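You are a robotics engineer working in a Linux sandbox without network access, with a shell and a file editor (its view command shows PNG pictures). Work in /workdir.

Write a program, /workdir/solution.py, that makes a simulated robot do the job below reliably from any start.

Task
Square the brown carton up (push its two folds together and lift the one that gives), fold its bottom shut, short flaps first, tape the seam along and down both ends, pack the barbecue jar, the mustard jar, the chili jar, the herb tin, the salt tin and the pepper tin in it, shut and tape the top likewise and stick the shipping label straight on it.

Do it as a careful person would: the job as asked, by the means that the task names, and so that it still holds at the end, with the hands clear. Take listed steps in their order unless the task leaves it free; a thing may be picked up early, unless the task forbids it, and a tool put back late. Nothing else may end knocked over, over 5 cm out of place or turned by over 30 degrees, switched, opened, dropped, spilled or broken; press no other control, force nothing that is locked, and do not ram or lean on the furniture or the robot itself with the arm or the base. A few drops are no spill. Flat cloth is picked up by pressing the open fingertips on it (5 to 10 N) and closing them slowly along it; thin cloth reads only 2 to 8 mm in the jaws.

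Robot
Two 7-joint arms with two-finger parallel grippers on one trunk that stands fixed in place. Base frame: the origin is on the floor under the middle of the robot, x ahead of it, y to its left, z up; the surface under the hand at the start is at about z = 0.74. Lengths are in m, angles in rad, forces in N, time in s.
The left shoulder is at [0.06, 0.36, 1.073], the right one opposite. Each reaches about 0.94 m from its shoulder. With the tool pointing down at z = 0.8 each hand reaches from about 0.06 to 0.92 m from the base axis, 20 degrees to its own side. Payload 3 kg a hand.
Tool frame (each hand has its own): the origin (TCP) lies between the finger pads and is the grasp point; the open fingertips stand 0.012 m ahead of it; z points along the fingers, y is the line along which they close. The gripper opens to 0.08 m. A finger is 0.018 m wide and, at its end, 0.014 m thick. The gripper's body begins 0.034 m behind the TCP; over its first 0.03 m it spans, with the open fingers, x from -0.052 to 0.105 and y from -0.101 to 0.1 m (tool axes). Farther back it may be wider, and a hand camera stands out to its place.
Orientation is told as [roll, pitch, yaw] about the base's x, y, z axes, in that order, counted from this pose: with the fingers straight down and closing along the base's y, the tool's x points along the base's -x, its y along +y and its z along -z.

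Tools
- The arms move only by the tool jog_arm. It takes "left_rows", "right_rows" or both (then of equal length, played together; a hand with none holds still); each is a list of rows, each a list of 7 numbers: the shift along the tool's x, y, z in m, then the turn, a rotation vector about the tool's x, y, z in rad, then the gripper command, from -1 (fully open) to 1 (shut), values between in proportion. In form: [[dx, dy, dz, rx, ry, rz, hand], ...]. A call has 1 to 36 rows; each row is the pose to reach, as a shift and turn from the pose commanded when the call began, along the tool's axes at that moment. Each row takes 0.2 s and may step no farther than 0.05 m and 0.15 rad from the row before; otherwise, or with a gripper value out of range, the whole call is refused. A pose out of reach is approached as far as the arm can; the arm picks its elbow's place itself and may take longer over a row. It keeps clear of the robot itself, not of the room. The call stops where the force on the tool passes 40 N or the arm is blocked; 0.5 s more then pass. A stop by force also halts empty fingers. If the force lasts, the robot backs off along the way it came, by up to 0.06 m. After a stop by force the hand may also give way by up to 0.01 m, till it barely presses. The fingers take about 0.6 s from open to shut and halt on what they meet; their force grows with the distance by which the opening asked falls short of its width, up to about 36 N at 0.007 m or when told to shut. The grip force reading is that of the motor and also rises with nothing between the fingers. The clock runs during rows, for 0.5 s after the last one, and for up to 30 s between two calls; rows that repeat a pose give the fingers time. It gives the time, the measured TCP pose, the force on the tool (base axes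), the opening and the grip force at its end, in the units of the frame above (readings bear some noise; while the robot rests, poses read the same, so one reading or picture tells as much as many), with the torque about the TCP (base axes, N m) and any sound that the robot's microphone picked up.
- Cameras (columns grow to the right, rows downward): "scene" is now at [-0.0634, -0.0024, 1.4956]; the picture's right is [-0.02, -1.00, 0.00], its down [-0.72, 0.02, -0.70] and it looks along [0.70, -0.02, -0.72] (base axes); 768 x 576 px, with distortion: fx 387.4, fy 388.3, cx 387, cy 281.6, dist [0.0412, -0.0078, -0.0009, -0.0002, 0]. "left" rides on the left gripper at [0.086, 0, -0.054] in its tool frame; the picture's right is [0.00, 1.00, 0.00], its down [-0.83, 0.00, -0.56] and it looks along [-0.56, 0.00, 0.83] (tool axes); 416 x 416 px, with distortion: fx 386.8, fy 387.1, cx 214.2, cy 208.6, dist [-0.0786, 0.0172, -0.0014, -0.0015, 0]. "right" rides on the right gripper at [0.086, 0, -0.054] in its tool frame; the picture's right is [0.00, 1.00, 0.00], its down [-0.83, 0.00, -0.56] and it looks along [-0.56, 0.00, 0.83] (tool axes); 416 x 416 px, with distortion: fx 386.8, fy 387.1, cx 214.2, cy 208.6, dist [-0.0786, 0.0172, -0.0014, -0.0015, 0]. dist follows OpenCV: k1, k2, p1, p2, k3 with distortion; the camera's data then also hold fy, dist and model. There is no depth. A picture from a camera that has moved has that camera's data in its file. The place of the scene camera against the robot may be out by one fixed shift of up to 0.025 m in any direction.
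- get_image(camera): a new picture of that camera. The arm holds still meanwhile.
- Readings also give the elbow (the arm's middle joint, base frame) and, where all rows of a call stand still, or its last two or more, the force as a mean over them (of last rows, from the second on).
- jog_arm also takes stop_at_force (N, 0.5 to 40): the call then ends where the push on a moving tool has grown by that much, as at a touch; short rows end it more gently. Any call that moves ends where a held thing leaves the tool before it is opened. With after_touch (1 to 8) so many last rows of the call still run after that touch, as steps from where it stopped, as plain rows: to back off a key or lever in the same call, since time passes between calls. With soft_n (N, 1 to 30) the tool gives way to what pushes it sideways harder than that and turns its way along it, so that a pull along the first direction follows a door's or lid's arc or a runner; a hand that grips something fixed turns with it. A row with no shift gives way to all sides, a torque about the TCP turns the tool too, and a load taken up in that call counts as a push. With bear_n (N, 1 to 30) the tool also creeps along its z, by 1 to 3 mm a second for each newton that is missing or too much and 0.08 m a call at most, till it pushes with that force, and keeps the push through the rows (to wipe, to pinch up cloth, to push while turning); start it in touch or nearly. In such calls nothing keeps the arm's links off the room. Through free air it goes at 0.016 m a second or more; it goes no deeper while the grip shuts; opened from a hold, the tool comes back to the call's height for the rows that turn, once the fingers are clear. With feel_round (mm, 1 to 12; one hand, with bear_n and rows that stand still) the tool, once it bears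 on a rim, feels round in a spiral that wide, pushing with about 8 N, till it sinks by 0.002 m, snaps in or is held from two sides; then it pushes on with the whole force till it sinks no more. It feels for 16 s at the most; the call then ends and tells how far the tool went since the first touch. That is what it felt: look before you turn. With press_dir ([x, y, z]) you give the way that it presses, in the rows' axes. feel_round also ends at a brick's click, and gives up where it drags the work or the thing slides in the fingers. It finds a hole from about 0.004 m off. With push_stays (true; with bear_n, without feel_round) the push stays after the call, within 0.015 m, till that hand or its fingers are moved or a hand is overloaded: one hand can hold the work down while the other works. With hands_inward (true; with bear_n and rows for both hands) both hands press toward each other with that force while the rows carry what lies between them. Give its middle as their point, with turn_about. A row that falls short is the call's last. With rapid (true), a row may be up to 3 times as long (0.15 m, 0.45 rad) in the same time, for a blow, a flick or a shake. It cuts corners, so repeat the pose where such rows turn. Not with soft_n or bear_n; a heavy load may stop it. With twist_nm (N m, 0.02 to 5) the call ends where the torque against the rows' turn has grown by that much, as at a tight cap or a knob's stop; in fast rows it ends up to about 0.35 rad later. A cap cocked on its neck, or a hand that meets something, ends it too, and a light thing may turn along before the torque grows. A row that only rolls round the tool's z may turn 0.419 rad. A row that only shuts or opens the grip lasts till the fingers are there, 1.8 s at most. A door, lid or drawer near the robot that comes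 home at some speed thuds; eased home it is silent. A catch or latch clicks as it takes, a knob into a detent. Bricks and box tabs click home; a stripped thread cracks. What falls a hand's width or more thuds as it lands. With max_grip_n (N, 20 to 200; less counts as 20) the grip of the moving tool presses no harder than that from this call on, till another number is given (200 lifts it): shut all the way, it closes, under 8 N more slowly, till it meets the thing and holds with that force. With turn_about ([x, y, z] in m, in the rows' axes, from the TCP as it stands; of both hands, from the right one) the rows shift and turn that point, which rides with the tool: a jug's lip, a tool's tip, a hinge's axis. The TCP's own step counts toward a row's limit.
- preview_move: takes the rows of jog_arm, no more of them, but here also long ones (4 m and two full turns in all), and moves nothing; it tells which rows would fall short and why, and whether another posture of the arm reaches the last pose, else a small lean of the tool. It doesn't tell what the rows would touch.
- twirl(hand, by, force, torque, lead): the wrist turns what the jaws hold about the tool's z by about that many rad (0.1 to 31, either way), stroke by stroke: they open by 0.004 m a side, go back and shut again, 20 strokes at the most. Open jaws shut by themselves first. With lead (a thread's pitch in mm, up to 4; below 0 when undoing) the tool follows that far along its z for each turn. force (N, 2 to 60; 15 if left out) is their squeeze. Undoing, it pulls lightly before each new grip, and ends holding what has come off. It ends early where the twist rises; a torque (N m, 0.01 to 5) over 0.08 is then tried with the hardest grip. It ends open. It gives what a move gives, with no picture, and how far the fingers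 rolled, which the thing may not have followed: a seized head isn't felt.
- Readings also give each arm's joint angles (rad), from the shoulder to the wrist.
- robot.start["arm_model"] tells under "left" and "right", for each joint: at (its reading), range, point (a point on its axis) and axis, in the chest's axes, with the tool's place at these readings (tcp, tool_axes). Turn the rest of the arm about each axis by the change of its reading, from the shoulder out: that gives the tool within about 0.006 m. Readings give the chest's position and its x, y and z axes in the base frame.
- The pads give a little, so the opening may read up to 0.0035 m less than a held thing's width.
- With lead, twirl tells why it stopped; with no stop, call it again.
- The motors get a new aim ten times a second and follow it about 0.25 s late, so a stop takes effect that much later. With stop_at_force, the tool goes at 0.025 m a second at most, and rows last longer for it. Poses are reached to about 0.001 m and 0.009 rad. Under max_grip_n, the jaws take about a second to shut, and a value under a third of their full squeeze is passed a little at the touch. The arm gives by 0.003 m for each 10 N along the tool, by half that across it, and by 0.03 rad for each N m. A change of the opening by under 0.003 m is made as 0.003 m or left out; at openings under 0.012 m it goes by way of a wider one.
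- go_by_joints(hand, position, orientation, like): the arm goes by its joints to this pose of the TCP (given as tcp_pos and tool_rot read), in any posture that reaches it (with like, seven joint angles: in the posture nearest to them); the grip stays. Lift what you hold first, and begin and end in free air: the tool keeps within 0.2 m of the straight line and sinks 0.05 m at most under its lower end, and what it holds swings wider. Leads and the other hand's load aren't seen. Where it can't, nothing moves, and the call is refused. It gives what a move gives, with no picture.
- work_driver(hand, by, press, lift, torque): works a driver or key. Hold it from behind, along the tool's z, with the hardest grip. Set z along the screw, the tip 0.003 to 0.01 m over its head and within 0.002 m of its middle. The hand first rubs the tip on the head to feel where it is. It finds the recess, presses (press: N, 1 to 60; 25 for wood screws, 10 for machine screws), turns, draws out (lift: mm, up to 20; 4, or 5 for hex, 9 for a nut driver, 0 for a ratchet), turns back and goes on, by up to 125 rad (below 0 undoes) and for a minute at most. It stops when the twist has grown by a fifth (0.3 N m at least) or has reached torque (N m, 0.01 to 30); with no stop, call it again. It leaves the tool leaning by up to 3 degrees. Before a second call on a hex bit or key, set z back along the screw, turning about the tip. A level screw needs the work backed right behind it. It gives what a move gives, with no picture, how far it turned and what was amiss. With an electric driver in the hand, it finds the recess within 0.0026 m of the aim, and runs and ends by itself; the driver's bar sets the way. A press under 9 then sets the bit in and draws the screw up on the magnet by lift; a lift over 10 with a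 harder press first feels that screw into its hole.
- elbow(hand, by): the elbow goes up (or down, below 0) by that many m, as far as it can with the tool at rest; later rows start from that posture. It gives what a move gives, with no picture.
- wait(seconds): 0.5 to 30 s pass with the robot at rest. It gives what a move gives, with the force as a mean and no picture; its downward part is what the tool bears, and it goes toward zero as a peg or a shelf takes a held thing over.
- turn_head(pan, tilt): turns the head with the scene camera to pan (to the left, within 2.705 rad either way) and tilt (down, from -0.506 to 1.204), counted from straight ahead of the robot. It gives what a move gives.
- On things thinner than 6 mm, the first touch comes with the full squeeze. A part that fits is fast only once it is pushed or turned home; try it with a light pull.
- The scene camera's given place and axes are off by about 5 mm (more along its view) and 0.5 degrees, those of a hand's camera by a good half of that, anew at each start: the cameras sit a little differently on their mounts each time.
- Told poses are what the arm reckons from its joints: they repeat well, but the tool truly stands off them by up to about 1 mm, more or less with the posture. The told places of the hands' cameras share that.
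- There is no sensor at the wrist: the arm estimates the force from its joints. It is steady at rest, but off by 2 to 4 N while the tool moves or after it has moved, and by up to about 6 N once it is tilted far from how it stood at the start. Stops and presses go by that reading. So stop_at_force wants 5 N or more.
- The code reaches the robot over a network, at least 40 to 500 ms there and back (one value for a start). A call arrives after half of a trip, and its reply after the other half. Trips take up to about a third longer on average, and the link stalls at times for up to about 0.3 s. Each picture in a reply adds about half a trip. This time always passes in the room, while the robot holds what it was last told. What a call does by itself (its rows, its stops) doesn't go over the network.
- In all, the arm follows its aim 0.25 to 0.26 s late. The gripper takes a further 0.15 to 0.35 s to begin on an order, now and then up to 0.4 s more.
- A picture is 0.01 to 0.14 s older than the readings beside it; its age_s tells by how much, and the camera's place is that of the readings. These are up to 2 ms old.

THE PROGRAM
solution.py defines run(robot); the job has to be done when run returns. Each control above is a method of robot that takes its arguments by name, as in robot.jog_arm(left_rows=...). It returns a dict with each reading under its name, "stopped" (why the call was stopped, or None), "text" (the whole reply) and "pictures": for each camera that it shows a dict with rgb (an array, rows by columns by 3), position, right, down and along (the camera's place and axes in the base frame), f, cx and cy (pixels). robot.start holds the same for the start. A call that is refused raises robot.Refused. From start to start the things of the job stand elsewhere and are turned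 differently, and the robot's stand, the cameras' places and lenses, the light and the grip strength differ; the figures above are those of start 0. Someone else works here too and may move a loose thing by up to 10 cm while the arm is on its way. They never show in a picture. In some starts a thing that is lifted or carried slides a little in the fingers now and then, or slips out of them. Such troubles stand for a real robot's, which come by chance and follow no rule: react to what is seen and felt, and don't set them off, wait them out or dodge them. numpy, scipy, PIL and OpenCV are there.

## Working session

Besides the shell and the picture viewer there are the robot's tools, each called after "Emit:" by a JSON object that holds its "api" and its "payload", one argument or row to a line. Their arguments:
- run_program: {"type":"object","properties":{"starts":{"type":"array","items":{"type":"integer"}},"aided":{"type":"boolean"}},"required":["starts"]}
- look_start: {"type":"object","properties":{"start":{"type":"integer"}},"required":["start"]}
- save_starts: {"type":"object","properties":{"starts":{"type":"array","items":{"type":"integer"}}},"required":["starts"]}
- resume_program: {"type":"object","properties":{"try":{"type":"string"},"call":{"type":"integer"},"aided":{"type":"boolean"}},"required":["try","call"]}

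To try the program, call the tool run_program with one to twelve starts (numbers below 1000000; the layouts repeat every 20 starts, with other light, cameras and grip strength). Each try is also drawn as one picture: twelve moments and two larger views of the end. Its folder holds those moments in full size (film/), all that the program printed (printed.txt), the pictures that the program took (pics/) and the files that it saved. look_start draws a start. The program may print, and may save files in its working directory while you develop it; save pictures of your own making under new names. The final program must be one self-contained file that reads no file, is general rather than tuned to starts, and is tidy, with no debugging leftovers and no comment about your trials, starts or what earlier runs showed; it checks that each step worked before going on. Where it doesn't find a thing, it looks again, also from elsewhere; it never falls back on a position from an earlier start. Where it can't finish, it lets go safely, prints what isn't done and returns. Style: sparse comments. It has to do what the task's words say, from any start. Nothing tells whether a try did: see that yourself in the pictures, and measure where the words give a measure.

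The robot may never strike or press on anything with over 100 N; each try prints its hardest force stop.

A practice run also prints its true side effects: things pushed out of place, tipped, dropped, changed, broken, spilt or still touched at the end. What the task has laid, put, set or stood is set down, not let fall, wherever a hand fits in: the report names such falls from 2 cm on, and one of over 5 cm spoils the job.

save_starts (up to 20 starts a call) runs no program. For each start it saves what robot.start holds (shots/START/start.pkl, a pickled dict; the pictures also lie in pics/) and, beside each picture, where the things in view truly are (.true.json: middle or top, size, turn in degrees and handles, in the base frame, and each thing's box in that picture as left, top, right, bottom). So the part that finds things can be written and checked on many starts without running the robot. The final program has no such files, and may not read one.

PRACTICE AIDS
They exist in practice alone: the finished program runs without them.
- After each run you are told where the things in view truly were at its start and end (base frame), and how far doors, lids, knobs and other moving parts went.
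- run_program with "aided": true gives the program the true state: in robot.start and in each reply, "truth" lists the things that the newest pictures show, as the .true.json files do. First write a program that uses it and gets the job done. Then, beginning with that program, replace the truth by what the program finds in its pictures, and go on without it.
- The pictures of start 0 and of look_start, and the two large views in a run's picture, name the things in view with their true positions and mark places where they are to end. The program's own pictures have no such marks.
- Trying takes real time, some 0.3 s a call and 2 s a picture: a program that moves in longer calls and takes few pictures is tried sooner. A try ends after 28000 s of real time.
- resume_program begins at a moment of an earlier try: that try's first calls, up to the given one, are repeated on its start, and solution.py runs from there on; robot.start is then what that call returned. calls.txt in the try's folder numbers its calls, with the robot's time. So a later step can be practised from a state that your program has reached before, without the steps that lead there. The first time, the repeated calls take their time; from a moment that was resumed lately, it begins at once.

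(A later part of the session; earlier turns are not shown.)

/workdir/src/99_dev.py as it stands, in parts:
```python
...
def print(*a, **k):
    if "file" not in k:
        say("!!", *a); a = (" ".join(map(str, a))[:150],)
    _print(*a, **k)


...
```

Emit:
{"api": "run_program", "payload": {
  "starts": [121,119,124,130,132,133,134,135,136,137,138,139],
  "aided": true
}}

```text
start 121: the program ran to its end; ended at 1168 s after 723 calls; force stops 0; side effects: none; picture: runs/104_start121/film.png
truly, at the start (base frame, m): brown carton middle [0.57, 0.038, 0.742], turned -84.0 degrees; barbecue jar middle [0.435, 0.185, 0.777], turned 87.0 degrees; brown carton inside top [0.525, 0.034, 0.828], turned -84.0 degrees; mustard jar middle [0.772, 0.131, 0.777], turned 60.0 degrees; chili jar middle [0.611, 0.214, 0.777], turned -107.0 degrees; herb tin middle [0.473, 0.408, 0.769], turned 137.0 degrees; salt tin middle [0.515, 0.24, 0.769], turned 163.0 degrees; pepper tin middle [0.654, 0.36, 0.769], turned 146.0 degrees; shipping label middle [0.626, -0.569, 0.815], turned -99.0 degrees; brown carton back top flap middle [0.679, -0.122, 0.752], turned to 0.0 degrees (shut 90.0, open 0.0); brown carton back wall middle [0.586, -0.131, 0.752], turned to 178.0 degrees (shut 90.0, open 0.0); brown carton back bottom flap middle [0.493, -0.14, 0.752], turned to 0.0 degrees (shut 90.0, open 0.0); brown carton front top flap middle [0.663, 0.047, 0.742], turned to 0.0 degrees (shut 90.0, open 0.0); brown carton left top flap middle [0.656, 0.082, 0.749], turned to 0.0 degrees (shut 90.0, open 0.0); brown carton left wall middle [0.566, 0.073, 0.749], turned to 2.0 degrees (shut 90.0, open 0.0); brown carton front bottom flap middle [0.476, 0.029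, 0.742], turned to 0.0 degrees (shut 90.0, open 0.0)
truly, at the end (base frame, m): brown carton middle [0.501, 0.033, 0.792], turned 28.0 degrees; shipping label middle [0.565, -0.078, 0.845], turned -62.0 degrees
truly, parts that move: brown carton back top flap turns from 90 (shut) to 0 (open) degrees: 0 at the start, -110.3 to 90.3 on the way, 90.2 at the end; brown carton back wall turns from 90 (shut) to 0 (open) degrees: 178 at the start, 47.5 to 178 on the way, 90.7 at the end; brown carton back bottom flap turns from 90 (shut) to 0 (open) degrees: 0 at the start, -109.7 to 90.3 on the way, 90 at the end; brown carton front top flap turns from 90 (shut) to 0 (open) degrees: 0 at the start, -112.3 to 90.3 on the way, 90.2 at the end; brown carton left top flap turns from 90 (shut) to 0 (open) degrees: 0 at the start, -121.7 to 101.7 on the way, 89.9 at the end; brown carton left wall turns from 90 (shut) to 0 (open) degrees: 2 at the start, 2 to 132.5 on the way, 89.3 at the end; brown carton front bottom flap turns from 90 (shut) to 0 (open) degrees: 0 at the start, -111.4 to 90.3 on the way, 90 at the end; brown carton left bottom flap turns from 90 (shut) to 0 (open) degrees: 0 at the start, 0 to 100.8 on the way, 89.7 at the end
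clear the work place: the barbecue jar has moved
tape the top: a move fell short (stopped in row 4 (right hand): the held thing left the tool; the commanded pose is now the measured one)
END take the hands away

start 119: the program ran to its end; ended at 1111 s after 669 calls; force stops 0; side effects: none; picture: runs/104_start119/film.png
truly, at the start (base frame, m): brown carton middle [0.475, 0.051, 0.742], turned -73.0 degrees; barbecue jar middle [0.658, 0.303, 0.777], turned -168.0 degrees; brown carton inside top [0.432, 0.038, 0.828], turned -73.0 degrees; mustard jar middle [0.5, 0.252, 0.777], turned -99.0 degrees; chili jar middle [0.579, 0.504, 0.777], turned -18.0 degrees; herb tin middle [0.417, 0.287, 0.769], turned 139.0 degrees; salt tin middle [0.698, 0.187, 0.769], turned -164.0 degrees; pepper tin middle [0.74, 0.285, 0.769], turned 152.0 degrees; shipping label middle [0.64, -0.495, 0.815], turned -91.0 degrees; brown carton back wall middle [0.524, -0.112, 0.752], turned to 178.0 degrees (shut 90.0, open 0.0); brown carton back top flap middle [0.613, -0.086, 0.752], turned to 0.0 degrees (shut 90.0, open 0.0); brown carton back bottom flap middle [0.434, -0.139, 0.752], turned to 0.0 degrees (shut 90.0, open 0.0); red tape gun middle [0.602, -0.308, 0.769], turned -1.0 degrees; brown carton front top flap middle [0.565, 0.077, 0.742], turned to 0.0 degrees (shut 90.0, open 0.0); brown carton front bottom flap middle [0.385, 0.024, 0.742], turned to 0.0 degrees (shut 90.0, open 0.0); brown carton left wall middle [0.465, 0.084, 0.749], turned to 2.0 degrees (shut 90.0, open 0.0)
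truly, at the end (base frame, m): brown carton middle [0.475, 0.044, 0.792], turned 31.0 degrees; shipping label middle [0.547, -0.064, 0.845], turned -59.0 degrees
truly, parts that move: brown carton back wall turns from 90 (shut) to 0 (open) degrees: 178 at the start, 47.4 to 178 on the way, 90.8 at the end; brown carton back top flap turns from 90 (shut) to 0 (open) degrees: 0 at the start, -110.1 to 90.3 on the way, 90.2 at the end; brown carton back bottom flap turns from 90 (shut) to 0 (open) degrees: 0 at the start, -109.9 to 90.3 on the way, 90 at the end; brown carton front top flap turns from 90 (shut) to 0 (open) degrees: 0 at the start, -112.1 to 90.3 on the way, 90.2 at the end; brown carton front bottom flap turns from 90 (shut) to 0 (open) degrees: 0 at the start, -111.6 to 90.3 on the way, 90 at the end; brown carton left wall turns from 90 (shut) to 0 (open) degrees: 2 at the start, 2 to 132.6 on the way, 89.2 at the end; brown carton left top flap turns from 90 (shut) to 0 (open) degrees: 0 at the start, -121.3 to 102.4 on the way, 89.9 at the end; brown carton left bottom flap turns from 90 (shut) to 0 (open) degrees: 0 at the start, 0 to 101.5 on the way, 89.7 at the end
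END take the hands away

start 124: the program ran to its end; ended at 1085 s after 624 calls; force stops 0; side effects: none; picture: runs/104_start124/film.png
truly, at the start (base frame, m): brown carton middle [0.585, 0.035, 0.742], turned -90.0 degrees; barbecue jar middle [0.671, 0.405, 0.777], turned -100.0 degrees; brown carton inside top [0.54, 0.035, 0.828], turned -90.0 degrees; mustard jar middle [0.768, 0.135, 0.777], turned 111.0 degrees; chili jar middle [0.772, -0.035, 0.777], turned 102.0 degrees; herb tin middle [0.582, 0.281, 0.769], turned 166.0 degrees; salt tin middle [0.483, 0.392, 0.769], turned 5.0 degrees; pepper tin middle [0.716, 0.299, 0.769], turned 125.0 degrees; shipping label middle [0.66, -0.51, 0.815], turned -90.0 degrees; brown carton back bottom flap middle [0.491, -0.135, 0.752], turned to 0.0 degrees (shut 90.0, open 0.0); brown carton right bottom flap middle [0.495, -0.17, 0.745], turned to -0.0 degrees (shut 90.0, open 0.0); brown carton back wall middle [0.585, -0.135, 0.752], turned to 178.0 degrees (shut 90.0, open 0.0); brown carton front bottom flap middle [0.491, 0.035, 0.742], turned to 0.0 degrees (shut 90.0, open 0.0); brown carton left bottom flap middle [0.495, 0.07, 0.749], turned to 0.0 degrees (shut 90.0, open 0.0); brown carton left wall middle [0.585, 0.07, 0.749], turned to 2.0 degrees (shut 90.0, open 0.0); brown carton back top flap middle [0.679, -0.135, 0.752], turned to 0.0 degrees (shut 90.0, open 0.0)
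truly, at the end (base frame, m): brown carton middle [0.498, 0.022, 0.792], turned 29.0 degrees; shipping label middle [0.563, -0.088, 0.845], turned -61.0 degrees
truly, parts that move: brown carton back bottom flap turns from 90 (shut) to 0 (open) degrees: 0 at the start, -109.4 to 90.3 on the way, 90 at the end; brown carton right bottom flap turns from 90 (shut) to 0 (open) degrees: -0 at the start, -0.1 to 100.2 on the way, 89.7 at the end; brown carton back wall turns from 90 (shut) to 0 (open) degrees: 178 at the start, 47.2 to 178 on the way, 91.2 at the end; brown carton front bottom flap turns from 90 (shut) to 0 (open) degrees: 0 at the start, -111.4 to 90.3 on the way, 90 at the end; brown carton left bottom flap turns from 90 (shut) to 0 (open) degrees: 0 at the start, 0 to 101.9 on the way, 89.7 at the end; brown carton left wall turns from 90 (shut) to 0 (open) degrees: 2 at the start, 2 to 132.8 on the way, 88.8 at the end; brown carton back top flap turns from 90 (shut) to 0 (open) degrees: 0 at the start, -109 to 90.3 on the way, 90.2 at the end; brown carton left top flap turns from 90 (shut) to 0 (open) degrees: 0 at the start, -121.7 to 101.8 on the way, 89.9 at the end
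END take the hands away

start 130: the program ran to its end; ended at 1049 s after 638 calls; force stops 0; side effects: none; picture: runs/104_start130/film.png
truly, at the start (base frame, m): brown carton middle [0.585, 0.085, 0.742], turned -90.0 degrees; barbecue jar middle [0.595, 0.448, 0.777], turned 152.0 degrees; brown carton inside top [0.54, 0.085, 0.828], turned -90.0 degrees; mustard jar middle [0.58, 0.275, 0.777], turned -69.0 degrees; chili jar middle [0.697, 0.26, 0.777], turned -79.0 degrees; herb tin middle [0.433, 0.273, 0.769], turned 62.0 degrees; salt tin middle [0.523, 0.354, 0.769], turned -112.0 degrees; pepper tin middle [0.748, 0.397, 0.769], turned 5.0 degrees; shipping label middle [0.66, -0.46, 0.815], turned -90.0 degrees; brown carton back top flap middle [0.679, -0.085, 0.752], turned to 0.0 degrees (shut 90.0, open 0.0); brown carton back wall middle [0.585, -0.085, 0.752], turned to 178.0 degrees (shut 90.0, open 0.0); red tape gun middle [0.584, -0.311, 0.769], turned 10.0 degrees; brown carton back bottom flap middle [0.491, -0.085, 0.752], turned to 0.0 degrees (shut 90.0, open 0.0); brown carton right bottom flap middle [0.495, -0.12, 0.745], turned to -0.0 degrees (shut 90.0, open 0.0); brown carton front top flap middle [0.679, 0.085, 0.742], turned to 0.0 degrees (shut 90.0, open 0.0); leaflet middle [0.964, 0.0, 0.873], turned -90.0 degrees
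truly, at the end (base frame, m): brown carton middle [0.5, 0.074, 0.792], turned 28.0 degrees; shipping label middle [0.564, -0.035, 0.845], turned -61.0 degrees
truly, parts that move: brown carton back top flap turns from 90 (shut) to 0 (open) degrees: 0 at the start, -109 to 90.3 on the way, 90.2 at the end; brown carton back wall turns from 90 (shut) to 0 (open) degrees: 178 at the start, 47.8 to 178 on the way, 90.8 at the end; brown carton back bottom flap turns from 90 (shut) to 0 (open) degrees: 0 at the start, -109.1 to 90.3 on the way, 90 at the end; brown carton right bottom flap turns from 90 (shut) to 0 (open) degrees: -0 at the start, -0 to 101.1 on the way, 89.7 at the end; brown carton front top flap turns from 90 (shut) to 0 (open) degrees: 0 at the start, -112.1 to 90.3 on the way, 90.2 at the end; brown carton left bottom flap turns from 90 (shut) to 0 (open) degrees: 0 at the start, -0.1 to 101.9 on the way, 89.7 at the end; brown carton front bottom flap turns from 90 (shut) to 0 (open) degrees: 0 at the start, -111.5 to 90.3 on the way, 90 at the end; brown carton left wall turns from 90 (shut) to 0 (open) degrees: 2 at the start, 2 to 132.2 on the way, 89.2 at the end
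END take the hands away

start 132: the program ran to its end; ended at 1064 s after 656 calls; force stops 0; side effects: none; picture: runs/104_start132/film.png
truly, at the start (base frame, m): barbecue jar middle [0.399, 0.165, 0.777], turned -96.0 degrees; brown carton inside top [0.434, -0.035, 0.828], turned -83.0 degrees; mustard jar middle [0.573, 0.186, 0.777], turned 144.0 degrees; chili jar middle [0.7, 0.163, 0.777], turned 31.0 degrees; herb tin middle [0.477, 0.249, 0.769], turned -91.0 degrees; salt tin middle [0.397, 0.329, 0.769], turned -130.0 degrees; pepper tin middle [0.69, 0.295, 0.769], turned 125.0 degrees; shipping label middle [0.642, -0.609, 0.815], turned -66.0 degrees; brown carton back wall middle [0.501, -0.197, 0.752], turned to 178.0 degrees (shut 90.0, open 0.0); brown carton back top flap middle [0.594, -0.185, 0.752], turned to 0.0 degrees (shut 90.0, open 0.0); brown carton left wall middle [0.474, 0.006, 0.749], turned to 2.0 degrees (shut 90.0, open 0.0); brown carton front top flap middle [0.571, -0.017, 0.742], turned to 0.0 degrees (shut 90.0, open 0.0); brown carton back bottom flap middle [0.407, -0.21, 0.752], turned to 0.0 degrees (shut 90.0, open 0.0); brown carton left top flap middle [0.563, 0.017, 0.749], turned to 0.0 degrees (shut 90.0, open 0.0); brown carton front bottom flap middle [0.385, -0.041, 0.742], turned to 0.0 degrees (shut 90.0, open 0.0); brown carton left bottom flap middle [0.385, -0.006, 0.749], turned to 0.0 degrees (shut 90.0, open 0.0)
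truly, at the end (base frame, m): brown carton middle [0.472, 0.02, 0.792], turned 32.0 degrees; shipping label middle [0.547, -0.085, 0.845], turned -57.0 degrees
truly, parts that move: brown carton back wall turns from 90 (shut) to 0 (open) degrees: 178 at the start, 46.9 to 178 on the way, 92.3 at the end; brown carton back top flap turns from 90 (shut) to 0 (open) degrees: 0 at the start, -109.5 to 90.3 on the way, 90.2 at the end; brown carton left wall turns from 90 (shut) to 0 (open) degrees: 2 at the start, 2 to 133.1 on the way, 87.7 at the end; brown carton front top flap turns from 90 (shut) to 0 (open) degrees: 0 at the start, -112.2 to 90.3 on the way, 90.2 at the end; brown carton back bottom flap turns from 90 (shut) to 0 (open) degrees: 0 at the start, -109.6 to 90.3 on the way, 90 at the end; brown carton left top flap turns from 90 (shut) to 0 (open) degrees: 0 at the start, -122.2 to 101.7 on the way, 89.9 at the end; brown carton front bottom flap turns from 90 (shut) to 0 (open) degrees: 0 at the start, -111.5 to 90.3 on the way, 90 at the end; brown carton left bottom flap turns from 90 (shut) to 0 (open) degrees: 0 at the start, 0 to 101.4 on the way, 89.7 at the end
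END take the hands away

start 133: the program ran to its end; ended at 1064 s after 647 calls; force stops 0; side effects: none; picture: runs/104_start133/film.png
truly, at the start (base frame, m): brown carton middle [0.535, 0.035, 0.742], turned -90.0 degrees; barbecue jar middle [0.431, 0.277, 0.777], turned -120.0 degrees; brown carton inside top [0.49, 0.035, 0.828], turned -90.0 degrees; mustard jar middle [0.53, 0.225, 0.777], turned -69.0 degrees; chili jar middle [0.545, 0.374, 0.777], turned -21.0 degrees; herb tin middle [0.649, 0.406, 0.769], turned 134.0 degrees; salt tin middle [0.711, 0.189, 0.769], turned -16.0 degrees; pepper tin middle [0.705, 0.038, 0.769], turned -180.0 degrees; shipping label middle [0.61, -0.51, 0.815], turned -90.0 degrees; brown carton back wall middle [0.535, -0.135, 0.752], turned to 178.0 degrees (shut 90.0, open 0.0); brown carton back top flap middle [0.629, -0.135, 0.752], turned to 0.0 degrees (shut 90.0, open 0.0); brown carton back bottom flap middle [0.441, -0.135, 0.752], turned to 0.0 degrees (shut 90.0, open 0.0); red tape gun middle [0.534, -0.361, 0.769], turned 10.0 degrees; brown carton front top flap middle [0.629, 0.035, 0.742], turned to 0.0 degrees (shut 90.0, open 0.0); brown carton left wall middle [0.535, 0.07, 0.749], turned to 2.0 degrees (shut 90.0, open 0.0); brown carton left top flap middle [0.625, 0.07, 0.749], turned to 0.0 degrees (shut 90.0, open 0.0)
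truly, at the end (base frame, m): brown carton middle [0.472, 0.023, 0.792], turned 32.0 degrees; shipping label middle [0.538, -0.087, 0.845], turned -59.0 degrees
truly, parts that move: brown carton back wall turns from 90 (shut) to 0 (open) degrees: 178 at the start, 47.5 to 178 on the way, 90.3 at the end; brown carton back top flap turns from 90 (shut) to 0 (open) degrees: 0 at the start, -109.8 to 90.3 on the way, 90.2 at the end; brown carton back bottom flap turns from 90 (shut) to 0 (open) degrees: 0 at the start, -110.1 to 90.3 on the way, 90 at the end; brown carton front top flap turns from 90 (shut) to 0 (open) degrees: 0 at the start, -112.3 to 90.3 on the way, 90.2 at the end; brown carton left wall turns from 90 (shut) to 0 (open) degrees: 2 at the start, 2 to 132.5 on the way, 89.7 at the end; brown carton left top flap turns from 90 (shut) to 0 (open) degrees: 0 at the start, -122 to 102.1 on the way, 89.9 at the end; brown carton left bottom flap turns from 90 (shut) to 0 (open) degrees: 0 at the start, 0 to 101.2 on the way, 89.7 at the end; brown carton front bottom flap turns from 90 (shut) to 0 (open) degrees: 0 at the start, -111.3 to 90.3 on the way, 90 at the end
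END take the hands away

start 134: the program ran to its end; ended at 1480 s after 862 calls; force stops 1, the hardest at 40 N; side effects: none; picture: runs/104_start134/film.png
truly, at the start (base frame, m): brown carton middle [0.585, -0.015, 0.742], turned -90.0 degrees; barbecue jar middle [0.466, 0.218, 0.777], turned 166.0 degrees; brown carton inside top [0.54, -0.015, 0.828], turned -90.0 degrees; mustard jar middle [0.626, 0.269, 0.777], turned -146.0 degrees; chili jar middle [0.675, 0.175, 0.777], turned -60.0 degrees; herb tin middle [0.422, 0.307, 0.769], turned -49.0 degrees; salt tin middle [0.524, 0.304, 0.769], turned -113.0 degrees; pepper tin middle [0.72, 0.274, 0.769], turned -156.0 degrees; shipping label middle [0.66, -0.56, 0.815], turned -90.0 degrees; brown carton back wall middle [0.585, -0.185, 0.752], turned to 178.0 degrees (shut 90.0, open 0.0); brown carton back bottom flap middle [0.491, -0.185, 0.752], turned to 0.0 degrees (shut 90.0, open 0.0); brown carton front bottom flap middle [0.491, -0.015, 0.742], turned to 0.0 degrees (shut 90.0, open 0.0); brown carton left wall middle [0.585, 0.02, 0.749], turned to 2.0 degrees (shut 90.0, open 0.0); brown carton left bottom flap middle [0.495, 0.02, 0.749], turned to 0.0 degrees (shut 90.0, open 0.0); brown carton right bottom flap middle [0.495, -0.22, 0.745], turned to -0.0 degrees (shut 90.0, open 0.0); brown carton back top flap middle [0.679, -0.185, 0.752], turned to 0.0 degrees (shut 90.0, open 0.0)
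truly, at the end (base frame, m): brown carton middle [0.5, 0.016, 0.792], turned 29.0 degrees; shipping label middle [0.563, -0.089, 0.845], turned -61.0 degrees
truly, parts that move: brown carton back wall turns from 90 (shut) to 0 (open) degrees: 178 at the start, 47.5 to 178 on the way, 90.1 at the end; brown carton back bottom flap turns from 90 (shut) to 0 (open) degrees: 0 at the start, -109.4 to 90.3 on the way, 90 at the end; brown carton front bottom flap turns from 90 (shut) to 0 (open) degrees: 0 at the start, -110.3 to 90.3 on the way, 90 at the end; brown carton left wall turns from 90 (shut) to 0 (open) degrees: 2 at the start, 2 to 132.5 on the way, 89.9 at the end; brown carton left bottom flap turns from 90 (shut) to 0 (open) degrees: 0 at the start, 0 to 100.2 on the way, 89.7 at the end; brown carton right bottom flap turns from 90 (shut) to 0 (open) degrees: -0 at the start, -0 to 100.1 on the way, 89.7 at the end; brown carton back top flap turns from 90 (shut) to 0 (open) degrees: 0 at the start, -109.4 to 90.3 on the way, 90.2 at the end; brown carton left top flap turns from 90 (shut) to 0 (open) degrees: 0 at the start, -122.5 to 103.2 on the way, 89.9 at the end
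tape the bottom: a move fell short (stopped in row 15 (right hand): the held thing left the tool; the commanded pose is now the measured one)
tape the bottom: a move fell short (stopped in row 7 (right hand): the held thing left the tool; the commanded pose is now the measured one)
tape the bottom: a move fell short (stopped in row 1 (right hand): the force on the tool passed its limit at 40 N (the readings are from after the sto
pack the barbecue jar: the barbecue jar has moved
END take the hands away

start 135: the program ran to its end; ended at 1347 s after 806 calls; force stops 0; side effects: none; picture: runs/104_start135/film.png
truly, at the start (base frame, m): brown carton middle [0.45, 0.113, 0.742], turned -84.0 degrees; barbecue jar middle [0.386, 0.314, 0.777], turned 117.0 degrees; brown carton inside top [0.406, 0.108, 0.828], turned -84.0 degrees; mustard jar middle [0.488, 0.381, 0.777], turned -77.0 degrees; chili jar middle [0.571, 0.316, 0.777], turned -29.0 degrees; herb tin middle [0.531, 0.475, 0.769], turned 168.0 degrees; salt tin middle [0.379, 0.494, 0.769], turned 159.0 degrees; pepper tin middle [0.655, 0.199, 0.769], turned 164.0 degrees; shipping label middle [0.54, -0.457, 0.815], turned -98.0 degrees; brown carton back top flap middle [0.56, -0.047, 0.752], turned to 0.0 degrees (shut 90.0, open 0.0); brown carton back wall middle [0.467, -0.056, 0.752], turned to 178.0 degrees (shut 90.0, open 0.0); brown carton back bottom flap middle [0.374, -0.066, 0.752], turned to 0.0 degrees (shut 90.0, open 0.0); brown carton front top flap middle [0.543, 0.122, 0.742], turned to 0.0 degrees (shut 90.0, open 0.0); red tape gun middle [0.553, -0.244, 0.769], turned 13.0 degrees; brown carton left top flap middle [0.536, 0.157, 0.749], turned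 to 0.0 degrees (shut 90.0, open 0.0); brown carton left wall middle [0.447, 0.148, 0.749], turned to 2.0 degrees (shut 90.0, open 0.0)
truly, at the end (base frame, m): brown carton middle [0.475, 0.094, 0.792], turned 31.0 degrees; shipping label middle [0.542, -0.014, 0.845], turned -59.0 degrees; label feeder middle [0.566, -0.462, 0.777], turned -98.0 degrees
truly, parts that move: brown carton back top flap turns from 90 (shut) to 0 (open) degrees: 0 at the start, -111.6 to 90.3 on the way, 90.2 at the end; brown carton back wall turns from 90 (shut) to 0 (open) degrees: 178 at the start, 47.4 to 178 on the way, 92.3 at the end; brown carton back bottom flap turns from 90 (shut) to 0 (open) degrees: 0 at the start, -109.4 to 90.3 on the way, 90 at the end; brown carton front top flap turns from 90 (shut) to 0 (open) degrees: 0 at the start, -112 to 90.3 on the way, 90.2 at the end; brown carton left top flap turns from 90 (shut) to 0 (open) degrees: 0 at the start, -122.3 to 101.4 on the way, 89.9 at the end; brown carton left wall turns from 90 (shut) to 0 (open) degrees: 2 at the start, 2 to 132.6 on the way, 87.7 at the end; brown carton left bottom flap turns from 90 (shut) to 0 (open) degrees: 0 at the start, -0.1 to 100.3 on the way, 89.7 at the end; brown carton front bottom flap turns from 90 (shut) to 0 (open) degrees: 0 at the start, -111.1 to 90.3 on the way, 90 at the end
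tape the bottom: a move fell short (stopped in row 1 (right hand): the held thing left the tool; the commanded pose is now the measured one)
put the tape gun back: can't find the tape gun
END take the hands away

start 136: the program ran to its end; ended at 1259 s after 736 calls; force stops 0; side effects: none; picture: runs/104_start136/film.png
truly, at the start (base frame, m): barbecue jar middle [0.68, 0.259, 0.777], turned -135.0 degrees; brown carton inside top [0.54, -0.015, 0.828], turned -90.0 degrees; mustard jar middle [0.775, 0.155, 0.777], turned -39.0 degrees; chili jar middle [0.589, 0.267, 0.777], turned 2.0 degrees; herb tin middle [0.496, 0.214, 0.769], turned -26.0 degrees; salt tin middle [0.514, 0.296, 0.769], turned 142.0 degrees; pepper tin middle [0.594, 0.184, 0.769], turned -19.0 degrees; shipping label middle [0.66, -0.56, 0.815], turned -90.0 degrees; brown carton back top flap middle [0.679, -0.185, 0.752], turned to 0.0 degrees (shut 90.0, open 0.0); brown carton back wall middle [0.585, -0.185, 0.752], turned to 178.0 degrees (shut 90.0, open 0.0); brown carton back bottom flap middle [0.491, -0.185, 0.752], turned to 0.0 degrees (shut 90.0, open 0.0); brown carton right bottom flap middle [0.495, -0.22, 0.745], turned to -0.0 degrees (shut 90.0, open 0.0); red tape gun middle [0.584, -0.411, 0.769], turned 10.0 degrees; brown carton front top flap middle [0.679, -0.015, 0.742], turned to 0.0 degrees (shut 90.0, open 0.0); brown carton left wall middle [0.585, 0.02, 0.749], turned to 2.0 degrees (shut 90.0, open 0.0); brown carton left top flap middle [0.675, 0.02, 0.749], turned to 0.0 degrees (shut 90.0, open 0.0)
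truly, at the end (base frame, m): brown carton middle [0.5, 0.016, 0.792], turned 28.0 degrees; shipping label middle [0.567, -0.09, 0.845], turned -61.0 degrees
truly, parts that move: brown carton back top flap turns from 90 (shut) to 0 (open) degrees: 0 at the start, -109.5 to 90.3 on the way, 90.2 at the end; brown carton back wall turns from 90 (shut) to 0 (open) degrees: 178 at the start, 47.7 to 178 on the way, 90.8 at the end; brown carton back bottom flap turns from 90 (shut) to 0 (open) degrees: 0 at the start, -109.9 to 90.3 on the way, 90 at the end; brown carton right bottom flap turns from 90 (shut) to 0 (open) degrees: -0 at the start, -0.3 to 101.2 on the way, 89.7 at the end; brown carton front top flap turns from 90 (shut) to 0 (open) degrees: 0 at the start, -111.1 to 90.3 on the way, 90.2 at the end; brown carton left wall turns from 90 (shut) to 0 (open) degrees: 2 at the start, 2 to 132.3 on the way, 89.2 at the end; brown carton left top flap turns from 90 (shut) to 0 (open) degrees: 0 at the start, -121.8 to 101.8 on the way, 89.9 at the end; brown carton left bottom flap turns from 90 (shut) to 0 (open) degrees: 0 at the start, -0.8 to 100.9 on the way, 89.7 at the end
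clear the work place: the chili jar has moved
pack the herb tin: a move fell short (stopped in row 5 (left hand): the held thing left the tool; the commanded pose is now the measured one)
pack the pepper tin: a move fell short (stopped in row 4 (left hand): the held thing left the tool; the commanded pose is now the measured one)
END take the hands away

start 137: the program ran to its end; ended at 802 s after 671 calls; force stops 0; side effects: none; picture: runs/104_start137/film.png
truly, at the start (base frame, m): brown carton middle [0.473, 0.074, 0.742], turned -98.0 degrees; barbecue jar middle [0.317, 0.351, 0.777], turned 178.0 degrees; brown carton inside top [0.429, 0.08, 0.828], turned -98.0 degrees; mustard jar middle [0.712, 0.281, 0.777], turned 137.0 degrees; chili jar middle [0.403, 0.285, 0.777], turned -18.0 degrees; herb tin middle [0.479, 0.374, 0.769], turned 121.0 degrees; salt tin middle [0.59, 0.377, 0.769], turned 112.0 degrees; pepper tin middle [0.516, 0.26, 0.769], turned -6.0 degrees; shipping label middle [0.524, -0.514, 0.815], turned -52.0 degrees; brown carton back wall middle [0.45, -0.094, 0.752], turned to 178.0 degrees (shut 90.0, open 0.0); brown carton back top flap middle [0.543, -0.107, 0.752], turned to 0.0 degrees (shut 90.0, open 0.0); brown carton back bottom flap middle [0.357, -0.082, 0.752], turned to 0.0 degrees (shut 90.0, open 0.0); brown carton front top flap middle [0.566, 0.061, 0.742], turned to 0.0 degrees (shut 90.0, open 0.0); brown carton left wall middle [0.478, 0.109, 0.749], turned to 2.0 degrees (shut 90.0, open 0.0); brown carton left top flap middle [0.567, 0.096, 0.749], turned to 0.0 degrees (shut 90.0, open 0.0); brown carton front bottom flap middle [0.38, 0.087, 0.742], turned to 0.0 degrees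 (shut 90.0, open 0.0)
truly, at the end (base frame, m): brown carton middle [0.473, 0.074, 0.742], turned -98.0 degrees; barbecue jar middle [0.317, 0.351, 0.777], turned 178.0 degrees; brown carton inside top [0.429, 0.08, 0.828], turned -98.0 degrees; mustard jar middle [0.712, 0.281, 0.777], turned 137.0 degrees; chili jar middle [0.403, 0.285, 0.777], turned -18.0 degrees; herb tin middle [0.479, 0.374, 0.769], turned 121.0 degrees; salt tin middle [0.59, 0.377, 0.769], turned 112.0 degrees; pepper tin middle [0.516, 0.26, 0.769], turned -6.0 degrees; shipping label middle [0.524, -0.514, 0.815], turned -52.0 degrees
truly, parts that move: brown carton back wall turns from 90 (shut) to 0 (open) degrees: 178 at the start, 178 to 178 on the way, 178 at the end; brown carton back top flap turns from 90 (shut) to 0 (open) degrees: 0 at the start, 0 to 0 on the way, 0 at the end; brown carton back bottom flap turns from 90 (shut) to 0 (open) degrees: 0 at the start, 0 to 0 on the way, 0 at the end; brown carton front top flap turns from 90 (shut) to 0 (open) degrees: 0 at the start, 0 to 0 on the way, 0 at the end; brown carton left wall turns from 90 (shut) to 0 (open) degrees: 2 at the start, 2 to 2 on the way, 2 at the end; brown carton left top flap turns from 90 (shut) to 0 (open) degrees: 0 at the start, 0 to 0 on the way, 0 at the end; brown carton front bottom flap turns from 90 (shut) to 0 (open) degrees: 0 at the start, 0 to 0 on the way, 0 at the end; brown carton left bottom flap turns from 90 (shut) to 0 (open) degrees: 0 at the start, 0 to 0 on the way, 0 at the end
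find the things: can't find the flat carton
find the things: can't find the flat carton
find the things: can't find the flat carton
find the things: can't find the flat carton
find the things: can't find the flat carton
find the things: can't find the flat carton
find the things: can't find the flat carton
find the things: can't find the flat carton
FAILED in find the things Trouble('gave up')

start 138: the program ran to its end; ended at 1166 s after 728 calls; force stops 0; side effects: none; picture: runs/104_start138/film.png
truly, at the start (base frame, m): barbecue jar middle [0.471, 0.29, 0.777], turned 82.0 degrees; brown carton inside top [0.44, 0.135, 0.828], turned -90.0 degrees; mustard jar middle [0.656, 0.334, 0.777], turned 21.0 degrees; chili jar middle [0.376, 0.293, 0.777], turned -163.0 degrees; herb tin middle [0.318, 0.417, 0.769], turned 98.0 degrees; salt tin middle [0.459, 0.506, 0.769], turned 30.0 degrees; pepper tin middle [0.622, 0.474, 0.769], turned 116.0 degrees; shipping label middle [0.56, -0.41, 0.815], turned -90.0 degrees; brown carton back wall middle [0.485, -0.035, 0.752], turned to 178.0 degrees (shut 90.0, open 0.0); brown carton left wall middle [0.485, 0.17, 0.749], turned to 2.0 degrees (shut 90.0, open 0.0); brown carton back bottom flap middle [0.391, -0.035, 0.752], turned to 0.0 degrees (shut 90.0, open 0.0); brown carton back top flap middle [0.579, -0.035, 0.752], turned to 0.0 degrees (shut 90.0, open 0.0); brown carton front bottom flap middle [0.391, 0.135, 0.742], turned to 0.0 degrees (shut 90.0, open 0.0); brown carton front top flap middle [0.579, 0.135, 0.742], turned to 0.0 degrees (shut 90.0, open 0.0); brown carton left bottom flap middle [0.395, 0.17, 0.749], turned to 0.0 degrees (shut 90.0, open 0.0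); brown carton left top flap middle [0.575, 0.17, 0.749], turned to 0.0 degrees (shut 90.0, open 0.0)
truly, at the end (base frame, m): brown carton middle [0.473, 0.093, 0.792], turned 30.0 degrees; shipping label middle [0.545, -0.012, 0.845], turned -59.0 degrees
truly, parts that move: brown carton back wall turns from 90 (shut) to 0 (open) degrees: 178 at the start, 47.4 to 178 on the way, 92.3 at the end; brown carton left wall turns from 90 (shut) to 0 (open) degrees: 2 at the start, 2 to 132.6 on the way, 87.7 at the end; brown carton back bottom flap turns from 90 (shut) to 0 (open) degrees: 0 at the start, -109.8 to 90.3 on the way, 90 at the end; brown carton back top flap turns from 90 (shut) to 0 (open) degrees: 0 at the start, -110.2 to 90.3 on the way, 90.2 at the end; brown carton front bottom flap turns from 90 (shut) to 0 (open) degrees: 0 at the start, -110.9 to 90.3 on the way, 90 at the end; brown carton front top flap turns from 90 (shut) to 0 (open) degrees: 0 at the start, -111.3 to 90.3 on the way, 90.2 at the end; brown carton left bottom flap turns from 90 (shut) to 0 (open) degrees: 0 at the start, -0.1 to 100.4 on the way, 89.7 at the end; brown carton left top flap turns from 90 (shut) to 0 (open) degrees: 0 at the start, -121.5 to 102.1 on the way, 89.9 at the end
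clear the work place: the chili jar has moved
clear the work place: a move fell short (stopped in row 4 (left hand): the held thing left the tool; the commanded pose is now the measured one)
pack the mustard jar: a move fell short (stopped in row 5 (left hand): the held thing left the tool; the commanded pose is now the measured one)
END take the hands away

start 139: the program ran to its end; ended at 1150 s after 676 calls; force stops 0; side effects: none; picture: runs/104_start139/film.png
truly, at the start (base frame, m): brown carton middle [0.475, 0.051, 0.742], turned -73.0 degrees; barbecue jar middle [0.658, 0.303, 0.777], turned -168.0 degrees; brown carton inside top [0.432, 0.038, 0.828], turned -73.0 degrees; mustard jar middle [0.5, 0.252, 0.777], turned -99.0 degrees; chili jar middle [0.579, 0.504, 0.777], turned -18.0 degrees; herb tin middle [0.417, 0.287, 0.769], turned 139.0 degrees; salt tin middle [0.698, 0.187, 0.769], turned -164.0 degrees; pepper tin middle [0.74, 0.285, 0.769], turned 152.0 degrees; shipping label middle [0.64, -0.495, 0.815], turned -91.0 degrees; brown carton back bottom flap middle [0.434, -0.139, 0.752], turned to 0.0 degrees (shut 90.0, open 0.0); brown carton front bottom flap middle [0.385, 0.024, 0.742], turned to 0.0 degrees (shut 90.0, open 0.0); brown carton left bottom flap middle [0.379, 0.059, 0.749], turned to 0.0 degrees (shut 90.0, open 0.0); brown carton back wall middle [0.524, -0.112, 0.752], turned to 178.0 degrees (shut 90.0, open 0.0); brown carton left wall middle [0.465, 0.084, 0.749], turned to 2.0 degrees (shut 90.0, open 0.0); brown carton back top flap middle [0.613, -0.085, 0.752], turned to 0.0 degrees (shut 90.0, open 0.0); brown carton front top flap middle [0.565, 0.077, 0.742], turned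 to 0.0 degrees (shut 90.0, open 0.0)
truly, at the end (base frame, m): brown carton middle [0.477, 0.046, 0.792], turned 31.0 degrees; shipping label middle [0.551, -0.057, 0.845], turned -60.0 degrees
truly, parts that move: brown carton back bottom flap turns from 90 (shut) to 0 (open) degrees: 0 at the start, -109.2 to 90.3 on the way, 90 at the end; brown carton front bottom flap turns from 90 (shut) to 0 (open) degrees: 0 at the start, -111.5 to 90.3 on the way, 90 at the end; brown carton left bottom flap turns from 90 (shut) to 0 (open) degrees: 0 at the start, 0 to 99.2 on the way, 89.7 at the end; brown carton back wall turns from 90 (shut) to 0 (open) degrees: 178 at the start, 47.4 to 178 on the way, 92.3 at the end; brown carton left wall turns from 90 (shut) to 0 (open) degrees: 2 at the start, 2 to 132.6 on the way, 87.7 at the end; brown carton back top flap turns from 90 (shut) to 0 (open) degrees: 0 at the start, -109.2 to 90.3 on the way, 90.2 at the end; brown carton front top flap turns from 90 (shut) to 0 (open) degrees: 0 at the start, -112.6 to 90.3 on the way, 90.2 at the end; brown carton left top flap turns from 90 (shut) to 0 (open) degrees: 0 at the start, -122.3 to 102.1 on the way, 89.9 at the end
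END take the hands away
```

```bash
cd /workdir && grep "see" runs/104_start137/log.txt | head -12 | cut -c1-160; python3 -c "
from PIL import Image
import glob
fs=sorted(glob.glob('runs/104_start137/pics/*.png'))[:9]
print(fs)
ims=[Image.open(f).convert('RGB') for f in fs[3:8]]
ims=[i.resize((int(i.width*416/i.height),416)) for i in ims]
W=sum(i.width for i in ims);H=416
o=Image.new('RGB',(W,H));x=0
for i in ims:o.paste(i,(x,0));x+=i.width
o.save('v/a.png');print(o.size)"; cat src/28_view.py
```

```text
   see flat  [ 0.476 -0.012 -8.046] S0.87 0.87 err 13 mm -0.0 deg 
  9  15.7 ind_things:1072>find_flat:1094>seek:1039 | l [0.325 0.138 1.07 ] F[ 1 0 -2] w0.0800 q[-0.4 -1.1 0.9 2.6 0.8 1.5 0. ] | r [ 0.327 -0.162 1.07 ] F[-1 2 
 10  17.4 ind_things:1072>find_flat:1094>seek:1039 | l [0.325 0.138 1.07 ] F[ 2 -2 0] w0.0800 q[ 0.1 -0.7 0.5 2.7 0.4 1.2 0.4]
 11  18.9 ind_things:1072>find_flat:1094>seek:1039 | l [0.325 0.138 1.07 ] F[ 0 -2 0] w0.0800 q[ 0.5 -0.7 0.2 2.7 0.1 1.1 0.6]
 12  20.6 ind_things:1072>find_flat:1094>seek:1039 | r [ 0.326 -0.163 1.07 ] F[-1 1 2] w0.0800 q[ 0.1 -0.8 0.5 2.7 0.4 1.2 0.3]
 13  21.9 ind_things:1072>find_flat:1094>seek:1039 | r [ 0.325 -0.162 1.07 ] F[-2 2 1] w0.0800 q[ 0.4 -0.7 0.2 2.7 0.2 1.1 0.5]
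 14  22.8 ind_things:1072>find_flat:1094>seek:1039 | l [0.325 0.128 1.07 ] F[ 1 -1 -1] w0.0800 q[ 0.5 -0.6 0.2 2.7 0.1 1.1 0.6] | r [ 0.326 -0.152 1.071] F[-2 0
   see flat  NONE L0.27 S0.40 0.40  
 17  24.7 ind_things:1072>find_flat:1094>seek:1044 | l [0.326 0.128 1.189] F[ 2 1 -2] w0.0800 q[ 0.5 -0.7 0.2 2.4 0.1 1.4 0.6] | r [ 0.327 -0.152 1.19 ] F[-1 1 
   see flat  NONE L0.29 S0.43 0.43  
 20  26.3 :1072>find_flat:1094>seek:1047>park:1034 | l [0.327 0.138 1.19 ] F[ 2 0 -1] w0.0800 q[ 0.5 -0.7 0.2 2.4 0.1 1.4 0.6] | r [ 0.326 -0.162 1.19 ] F[-1 3 
 21  28.9 :1072>find_flat:1094>seek:1047>park:1034 | l [0.299 0.5  1.13 ] F[ 0 1 -1] w0.0800 q[ 0.2 -1.1 -0.5 2.7 -0.4 1.5 -0.1] | r [ 0.299 -0.499 1.132] F[-2 
['runs/104_start137/pics/000_left.png', 'runs/104_start137/pics/000_right.png', 'runs/104_start137/pics/000_scene.png', 'runs/104_start137/pics/010_scene.png', 'runs/104_start137/pics/018_left.png', 'runs/104_start137/pics/019_right.png', 'runs/104_start137/pics/022_left.png', 'runs/104_start137/pics/023_right.png', 'runs/104_start137/pics/033_scene.png']
(2218, 416)


# Log of red and of blue over green, with the table as white: under glare, in full; the tolerance; the brightness.
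COLOURS = {"white": ((0.0, 0.03), (0.03, -0.04), 0.08, (0.5, 9)),
           "paper": ((0.0, 0.01), (-0.09, 0.08), 0.11, (0.62, 9)),
           "dark": ((0.02, 0.0), (-0.06, 0.1), 0.1, (0, 0.52)),
           "card": ((0.16, -0.23), (0.27, -0.42), 0.075, (0.05, 1.15)),
           "tape": ((0.33, -0.5), (0.44, -0.85), 0.09, (0.2, 1.2)),
           "barbecue jar": ((0.2, 0.02), (0.6, -0.15), 0.12, (0.1, 0.66)),
           "mustard jar": ((0.2, -0.95), (0.26, -2.2), 0.13, (0.4, 9)),
           "chili jar": ((0.75, -0.03), (1.35, -0.35), 0.18, (0.35, 9)),
           "herb tin": ((-0.22, -0.13), (-0.68, -0.5), 0.14, (0.15, 1.1)),
           "salt tin": ((-0.2, 0.3), (-0.55, 0.65), 0.15, (0.25, 9)),
           "pepper tin": ((0.05, -0.04), (-0.06, 0.1), 0.105, (0, 0.52))}
COLOURS["red"] = COLOURS["chili jar"]


def lattice(*spans):
    return np.stack(np.meshgrid(*spans, indexing="ij"), -1).reshape(-1, len(spans)).astype(float)


def about(middle, reach, step):
    return middle + np.arange(-round(reach / step), round(reach / step) + 1) * step


def ring(s, l, z, r, degrees=range(0, 360, 15)):
    return np.array([(s + r * cos(a), l + r * sin(a), z) for a in degrees])


def whiteness(rgb):
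    """The colour of the table, which is the brightest wide thing in view."""
    pixels = np.asarray(rgb, float).reshape(-1, 3)
    unclipped = pixels[pixels.max(axis=1) < 250]
    tint = np.median(unclipped[unclipped[:, 2] >= np.percentile(unclipped[:, 2], 75)], axis=0)
    return tint * np.percentile(pixels[:, 2], 87) / tint[2]


class View:
    """One picture without its distortion; hidden holds the corners of convex things that block the sight."""

    def __init__(self, picture, white, shift, hidden=()):
        self.focal, self.centre = vec(picture["f"], picture["fy"]), vec(picture["cx"], picture["cy"])
        self.axes = np.array([picture[k] for k in ("right", "down", "along")], float)
        self.origin = np.array(picture["position"], float) + shift @ self.axes
        K = np.vstack([np.c_[np.diag(self.focal), self.centre], Z])
        rgb = np.asarray(picture["rgb"], np.float32)
        full = cv2.undistort(np.dstack([rgb, np.ones_like(rgb[..., 0])]), K, np.array(picture["dist"], float))
        self.rgb = cv2.GaussianBlur(full[..., :3], (0, 0), 0.8) / white.astype(np.float32) + 0.01
        self.tint = np.log(self.rgb[..., [0, 2]] / self.rgb[..., 1:2])
        self.lost_red = 0.15 * (full[..., 0] > 248)
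        self.seen = cv2.erode((full[..., 3] > 0.99) * (1 - self.cover(hidden)), np.ones((5, 5)), borderValue=0)
        self.layers, self.on_hand = {}, len(hidden) > 0

    def project(self, points):
        q = (points - self.origin) @ self.axes.T
        return q[..., :2] / np.maximum(q[..., 2:], 0.02) * self.focal + self.centre

    def cover(self, parts):
        mask = np.zeros(self.rgb.shape[:2], np.uint8)
        for part in parts:
            cv2.fillConvexPoly(mask, cv2.convexHull(self.project(part).round().astype(np.int32)), 1)
        return mask

    def layer(self, colours):
        """How well each pixel has one of the colours, from 0 to 1."""
        if colours not in self.layers:
            light, likes = self.rgb.max(axis=2), []
            for name in colours.split(", "):
                a, b, tolerance, (low, high) = COLOURS[name]
                line, off = np.subtract(b, a), self.tint - a
                red, blue = (off - np.clip(off @ line / (line @ line), 0, 1)[..., None] * line).transpose(2, 0, 1)
                off = np.hypot(red - np.clip(red, -self.lost_red, 0), blue)
                lit = np.clip(np.minimum(light - low, high - light) / 0.1 + 0.5, 0, 1) if low else np.clip((high - light) / 0.1 + 0.5, 0, 1)
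                likes.append(lit / (1 + (off / np.hypot(tolerance, 0.01 / light)) ** 6))
            self.layers[colours] = np.max(likes, axis=0).astype(np.float32)
        return self.layers[colours]

    def pick(self, image, pixels):
        u, v = pixels.round().astype(int).T
        return image[np.clip(v, 0, image.shape[0] - 1), np.clip(u, 0, image.shape[1] - 1)].T

    def read(self, colours, points):
        """The layer at points in space; NaN where they are out of sight."""
        pixels = self.project(points)
        return np.where(self.pick(self.seen, pixels), self.pick(self.layer(colours), pixels), np.nan)

    def outline(self, parts):
        """Points on the rim of what the parts cover, as weights of their corners, and the rim's outward normals."""
        corners, first, mixes, normals = self.project(np.vstack(parts)), 0, [], []
        for part in parts:
            hull = first + cv2.convexHull(corners[first:first + len(part)].astype(np.float32), returnPoints=False).ravel()
            first += len(part)
            for i, j in zip(hull, np.roll(hull, -1)):
                du, dv = corners[j] - corners[i]
                length = math.hypot(du, dv)
                n = math.ceil(min(length, 900) / 5) if length > 0.7 else 0
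                mix = np.zeros((n, len(corners)))
                mix[:, j] = (np.arange(n) + 0.5) / max(n, 1)
                mix[:, i] = 1 - mix[:, j]
                mixes.append(mix)
                normals += [(dv / length, -du / length) for _ in range(n)]
        mix, normals = np.vstack(mixes), np.array(normals).reshape(-1, 2)
        beside = mix @ corners + 2.5 * normals
        keep = self.pick(self.cover(parts) * self.seen, beside) == 0
        return mix[keep], normals[keep]

    def edges(self, colours, pixels, normals, reach):
        """How far along each normal the colour ends, and how clearly."""
        if not len(pixels):
            return np.zeros((2, 0))
        steps = np.arange(-reach - 4, reach + 5)
        u, v = (pixels[:, None] + steps[:, None] * normals[:, None]).astype(np.float32).transpose(2, 0, 1)
        like, seen, rgb = (cv2.remap(image, u, v, cv2.INTER_LINEAR) for image in (self.layer(colours), self.seen, self.rgb))
        drop = np.maximum(like[:, :-8] + like[:, 2:-6] - like[:, 6:-2] - like[:, 8:], 0) / 2 * seen[:, 8:] * seen[:, :-8]
        slope = np.linalg.norm(rgb[:, 2:] - rgb[:, :-2], axis=2)[:, 2:-2]
        k = np.argmax(drop * np.sqrt(slope[:, 1:-1]) / (1 + (steps[4:-4] / reach) ** 2), axis=1)
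        rows = np.arange(len(k))
        a, b, c = (slope[rows, k + i] for i in range(3))
        return k - reach + np.clip((c - a) / np.maximum(2 * (2 * b - a - c), 1e-3), -1, 1), drop[rows, k]


def fit(views, colours, shape, start, spread, reaches=(24, 12, 6, 3)):
    """Changes the numbers of a shape till its outline lies on the colour's edges; also gives the share that does.

    Two cameras disagree a little, so they may see it shifted opposite ways."""
    q = start = np.r_[start, 0.0, 0.0]
    spread = np.r_[spread, [0.003 if len(views) > 1 else 1e-6] * 2]
    for reach in np.repeat(reaches, 2):
        parts, trials = shape(*q[:-2]), np.vstack([q, q + np.diag(spread * 0.01)])
        corners = np.array([np.vstack(shape(*trial[:-2])) for trial in trials])
        rows = []
        for view, way in zip(views, (1, -1)):
            mix, normals = view.outline(parts)
            pixels = mix @ view.project(corners + way * trials[:, None, -2:] @ [X, Y])
            rates = ((pixels[1:] - pixels[0]) * normals).sum(axis=2).T / 0.01
            rows.append(np.column_stack([*view.edges(colours, pixels[0], normals, reach), view.pick(view.seen, pixels[0]), rates]))
        rows = np.vstack(rows)
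        (gaps, clear, seen), rates, step = rows.T[:3], rows[:, 3:], np.zeros(len(q))
        for scale in (reach, reach / 2, reach / 4):
            weight = (seen * clear ** 2 / (1 + ((gaps - rates @ step) / scale) ** 2) ** 2 / scale ** 2)[:, None] * rates
            step = np.linalg.solve(weight.T @ rates + np.eye(len(q)), weight.T @ gaps + (start - q) / spread)
        q = q + step * spread
    return q[:-2], seen @ ((clear > 0.3) & (abs(gaps - rates @ step) < 2)) / max(seen.sum(), 0.4 * len(seen), 10)


def filling(views, colours, parts, par=0.5):
    """By how many pixels the colours exceed the share par within the parts."""
    return sum(np.sum((view.layer(colours) - par) * view.seen * view.cover(parts)) for view in views)


def placed(spots, points):
    """The points of a thing for each of its spots (x, y, heading)."""
    (a, b, z), (c, s) = points.T, (f(np.radians(spots[:, 2:])) for f in (np.cos, np.sin))
    return np.stack([spots[:, :1] + a * c - b * s, spots[:, 1:2] + a * s + b * c, TABLE + z + 0 * c], -1)


def locate(marks, spots):
    """The best of the spots for marks of (view, colours, wanted or not, points), and its score up to 1."""
    scores = []
    for view, colours, wanted, points in marks:
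        like = view.read(colours, placed(spots, points))
        scores.append(np.nan_to_num(like if wanted else 1 - like, nan=0.3).mean(axis=1))
    score = np.prod(scores, axis=0) ** (2 / len(marks))
    best = (score >= score.max() * 0.97) & (np.linalg.norm(spots[:, :2] - spots[score.argmax(), :2], axis=1) < 0.03)
    return Place(*spots[best].mean(axis=0)), float(score.max())


def fit_at(views, colours, shape, place, rest, spread, reaches=(24, 12, 6, 3)):
    return fit(views, colours, shape, (*place.key(), *rest), (0.03, 0.03, 8, *spread), reaches)


def search(views, colours, shape, guess, rest=(), spread=(), reach=0.14, turns=30, margin=0.01):
    """Fits a shape of (x, y, heading, *rest) at the guess or, failing that, anywhere within reach of it."""
    near = fit_at(views, colours, shape, guess, rest, spread)
    if near[1] > 0.75:
        return near
    marks, parts = [], shape(*guess.key(), *rest)
    for view in views:
        mix, normals = view.outline(parts)
        some = slice(None, None, len(mix) // 40 + 1)
        for wanted, by in ((True, -margin), (False, margin)):
            points = mix[some] @ np.vstack(parts) + normals[some] @ view.axes[:2] * by
            marks.append((view, colours, wanted, np.column_stack([*guess.local(points), points[:, 2] - TABLE])))
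    spots = lattice(about(guess.x, reach, margin), about(guess.y, reach, margin), about(guess.heading, turns, 10))
    far = fit_at(views, colours, shape, locate(marks, spots)[0], rest, spread, (12, 6, 3))
    return near if near[1] >= far[1] else far
```

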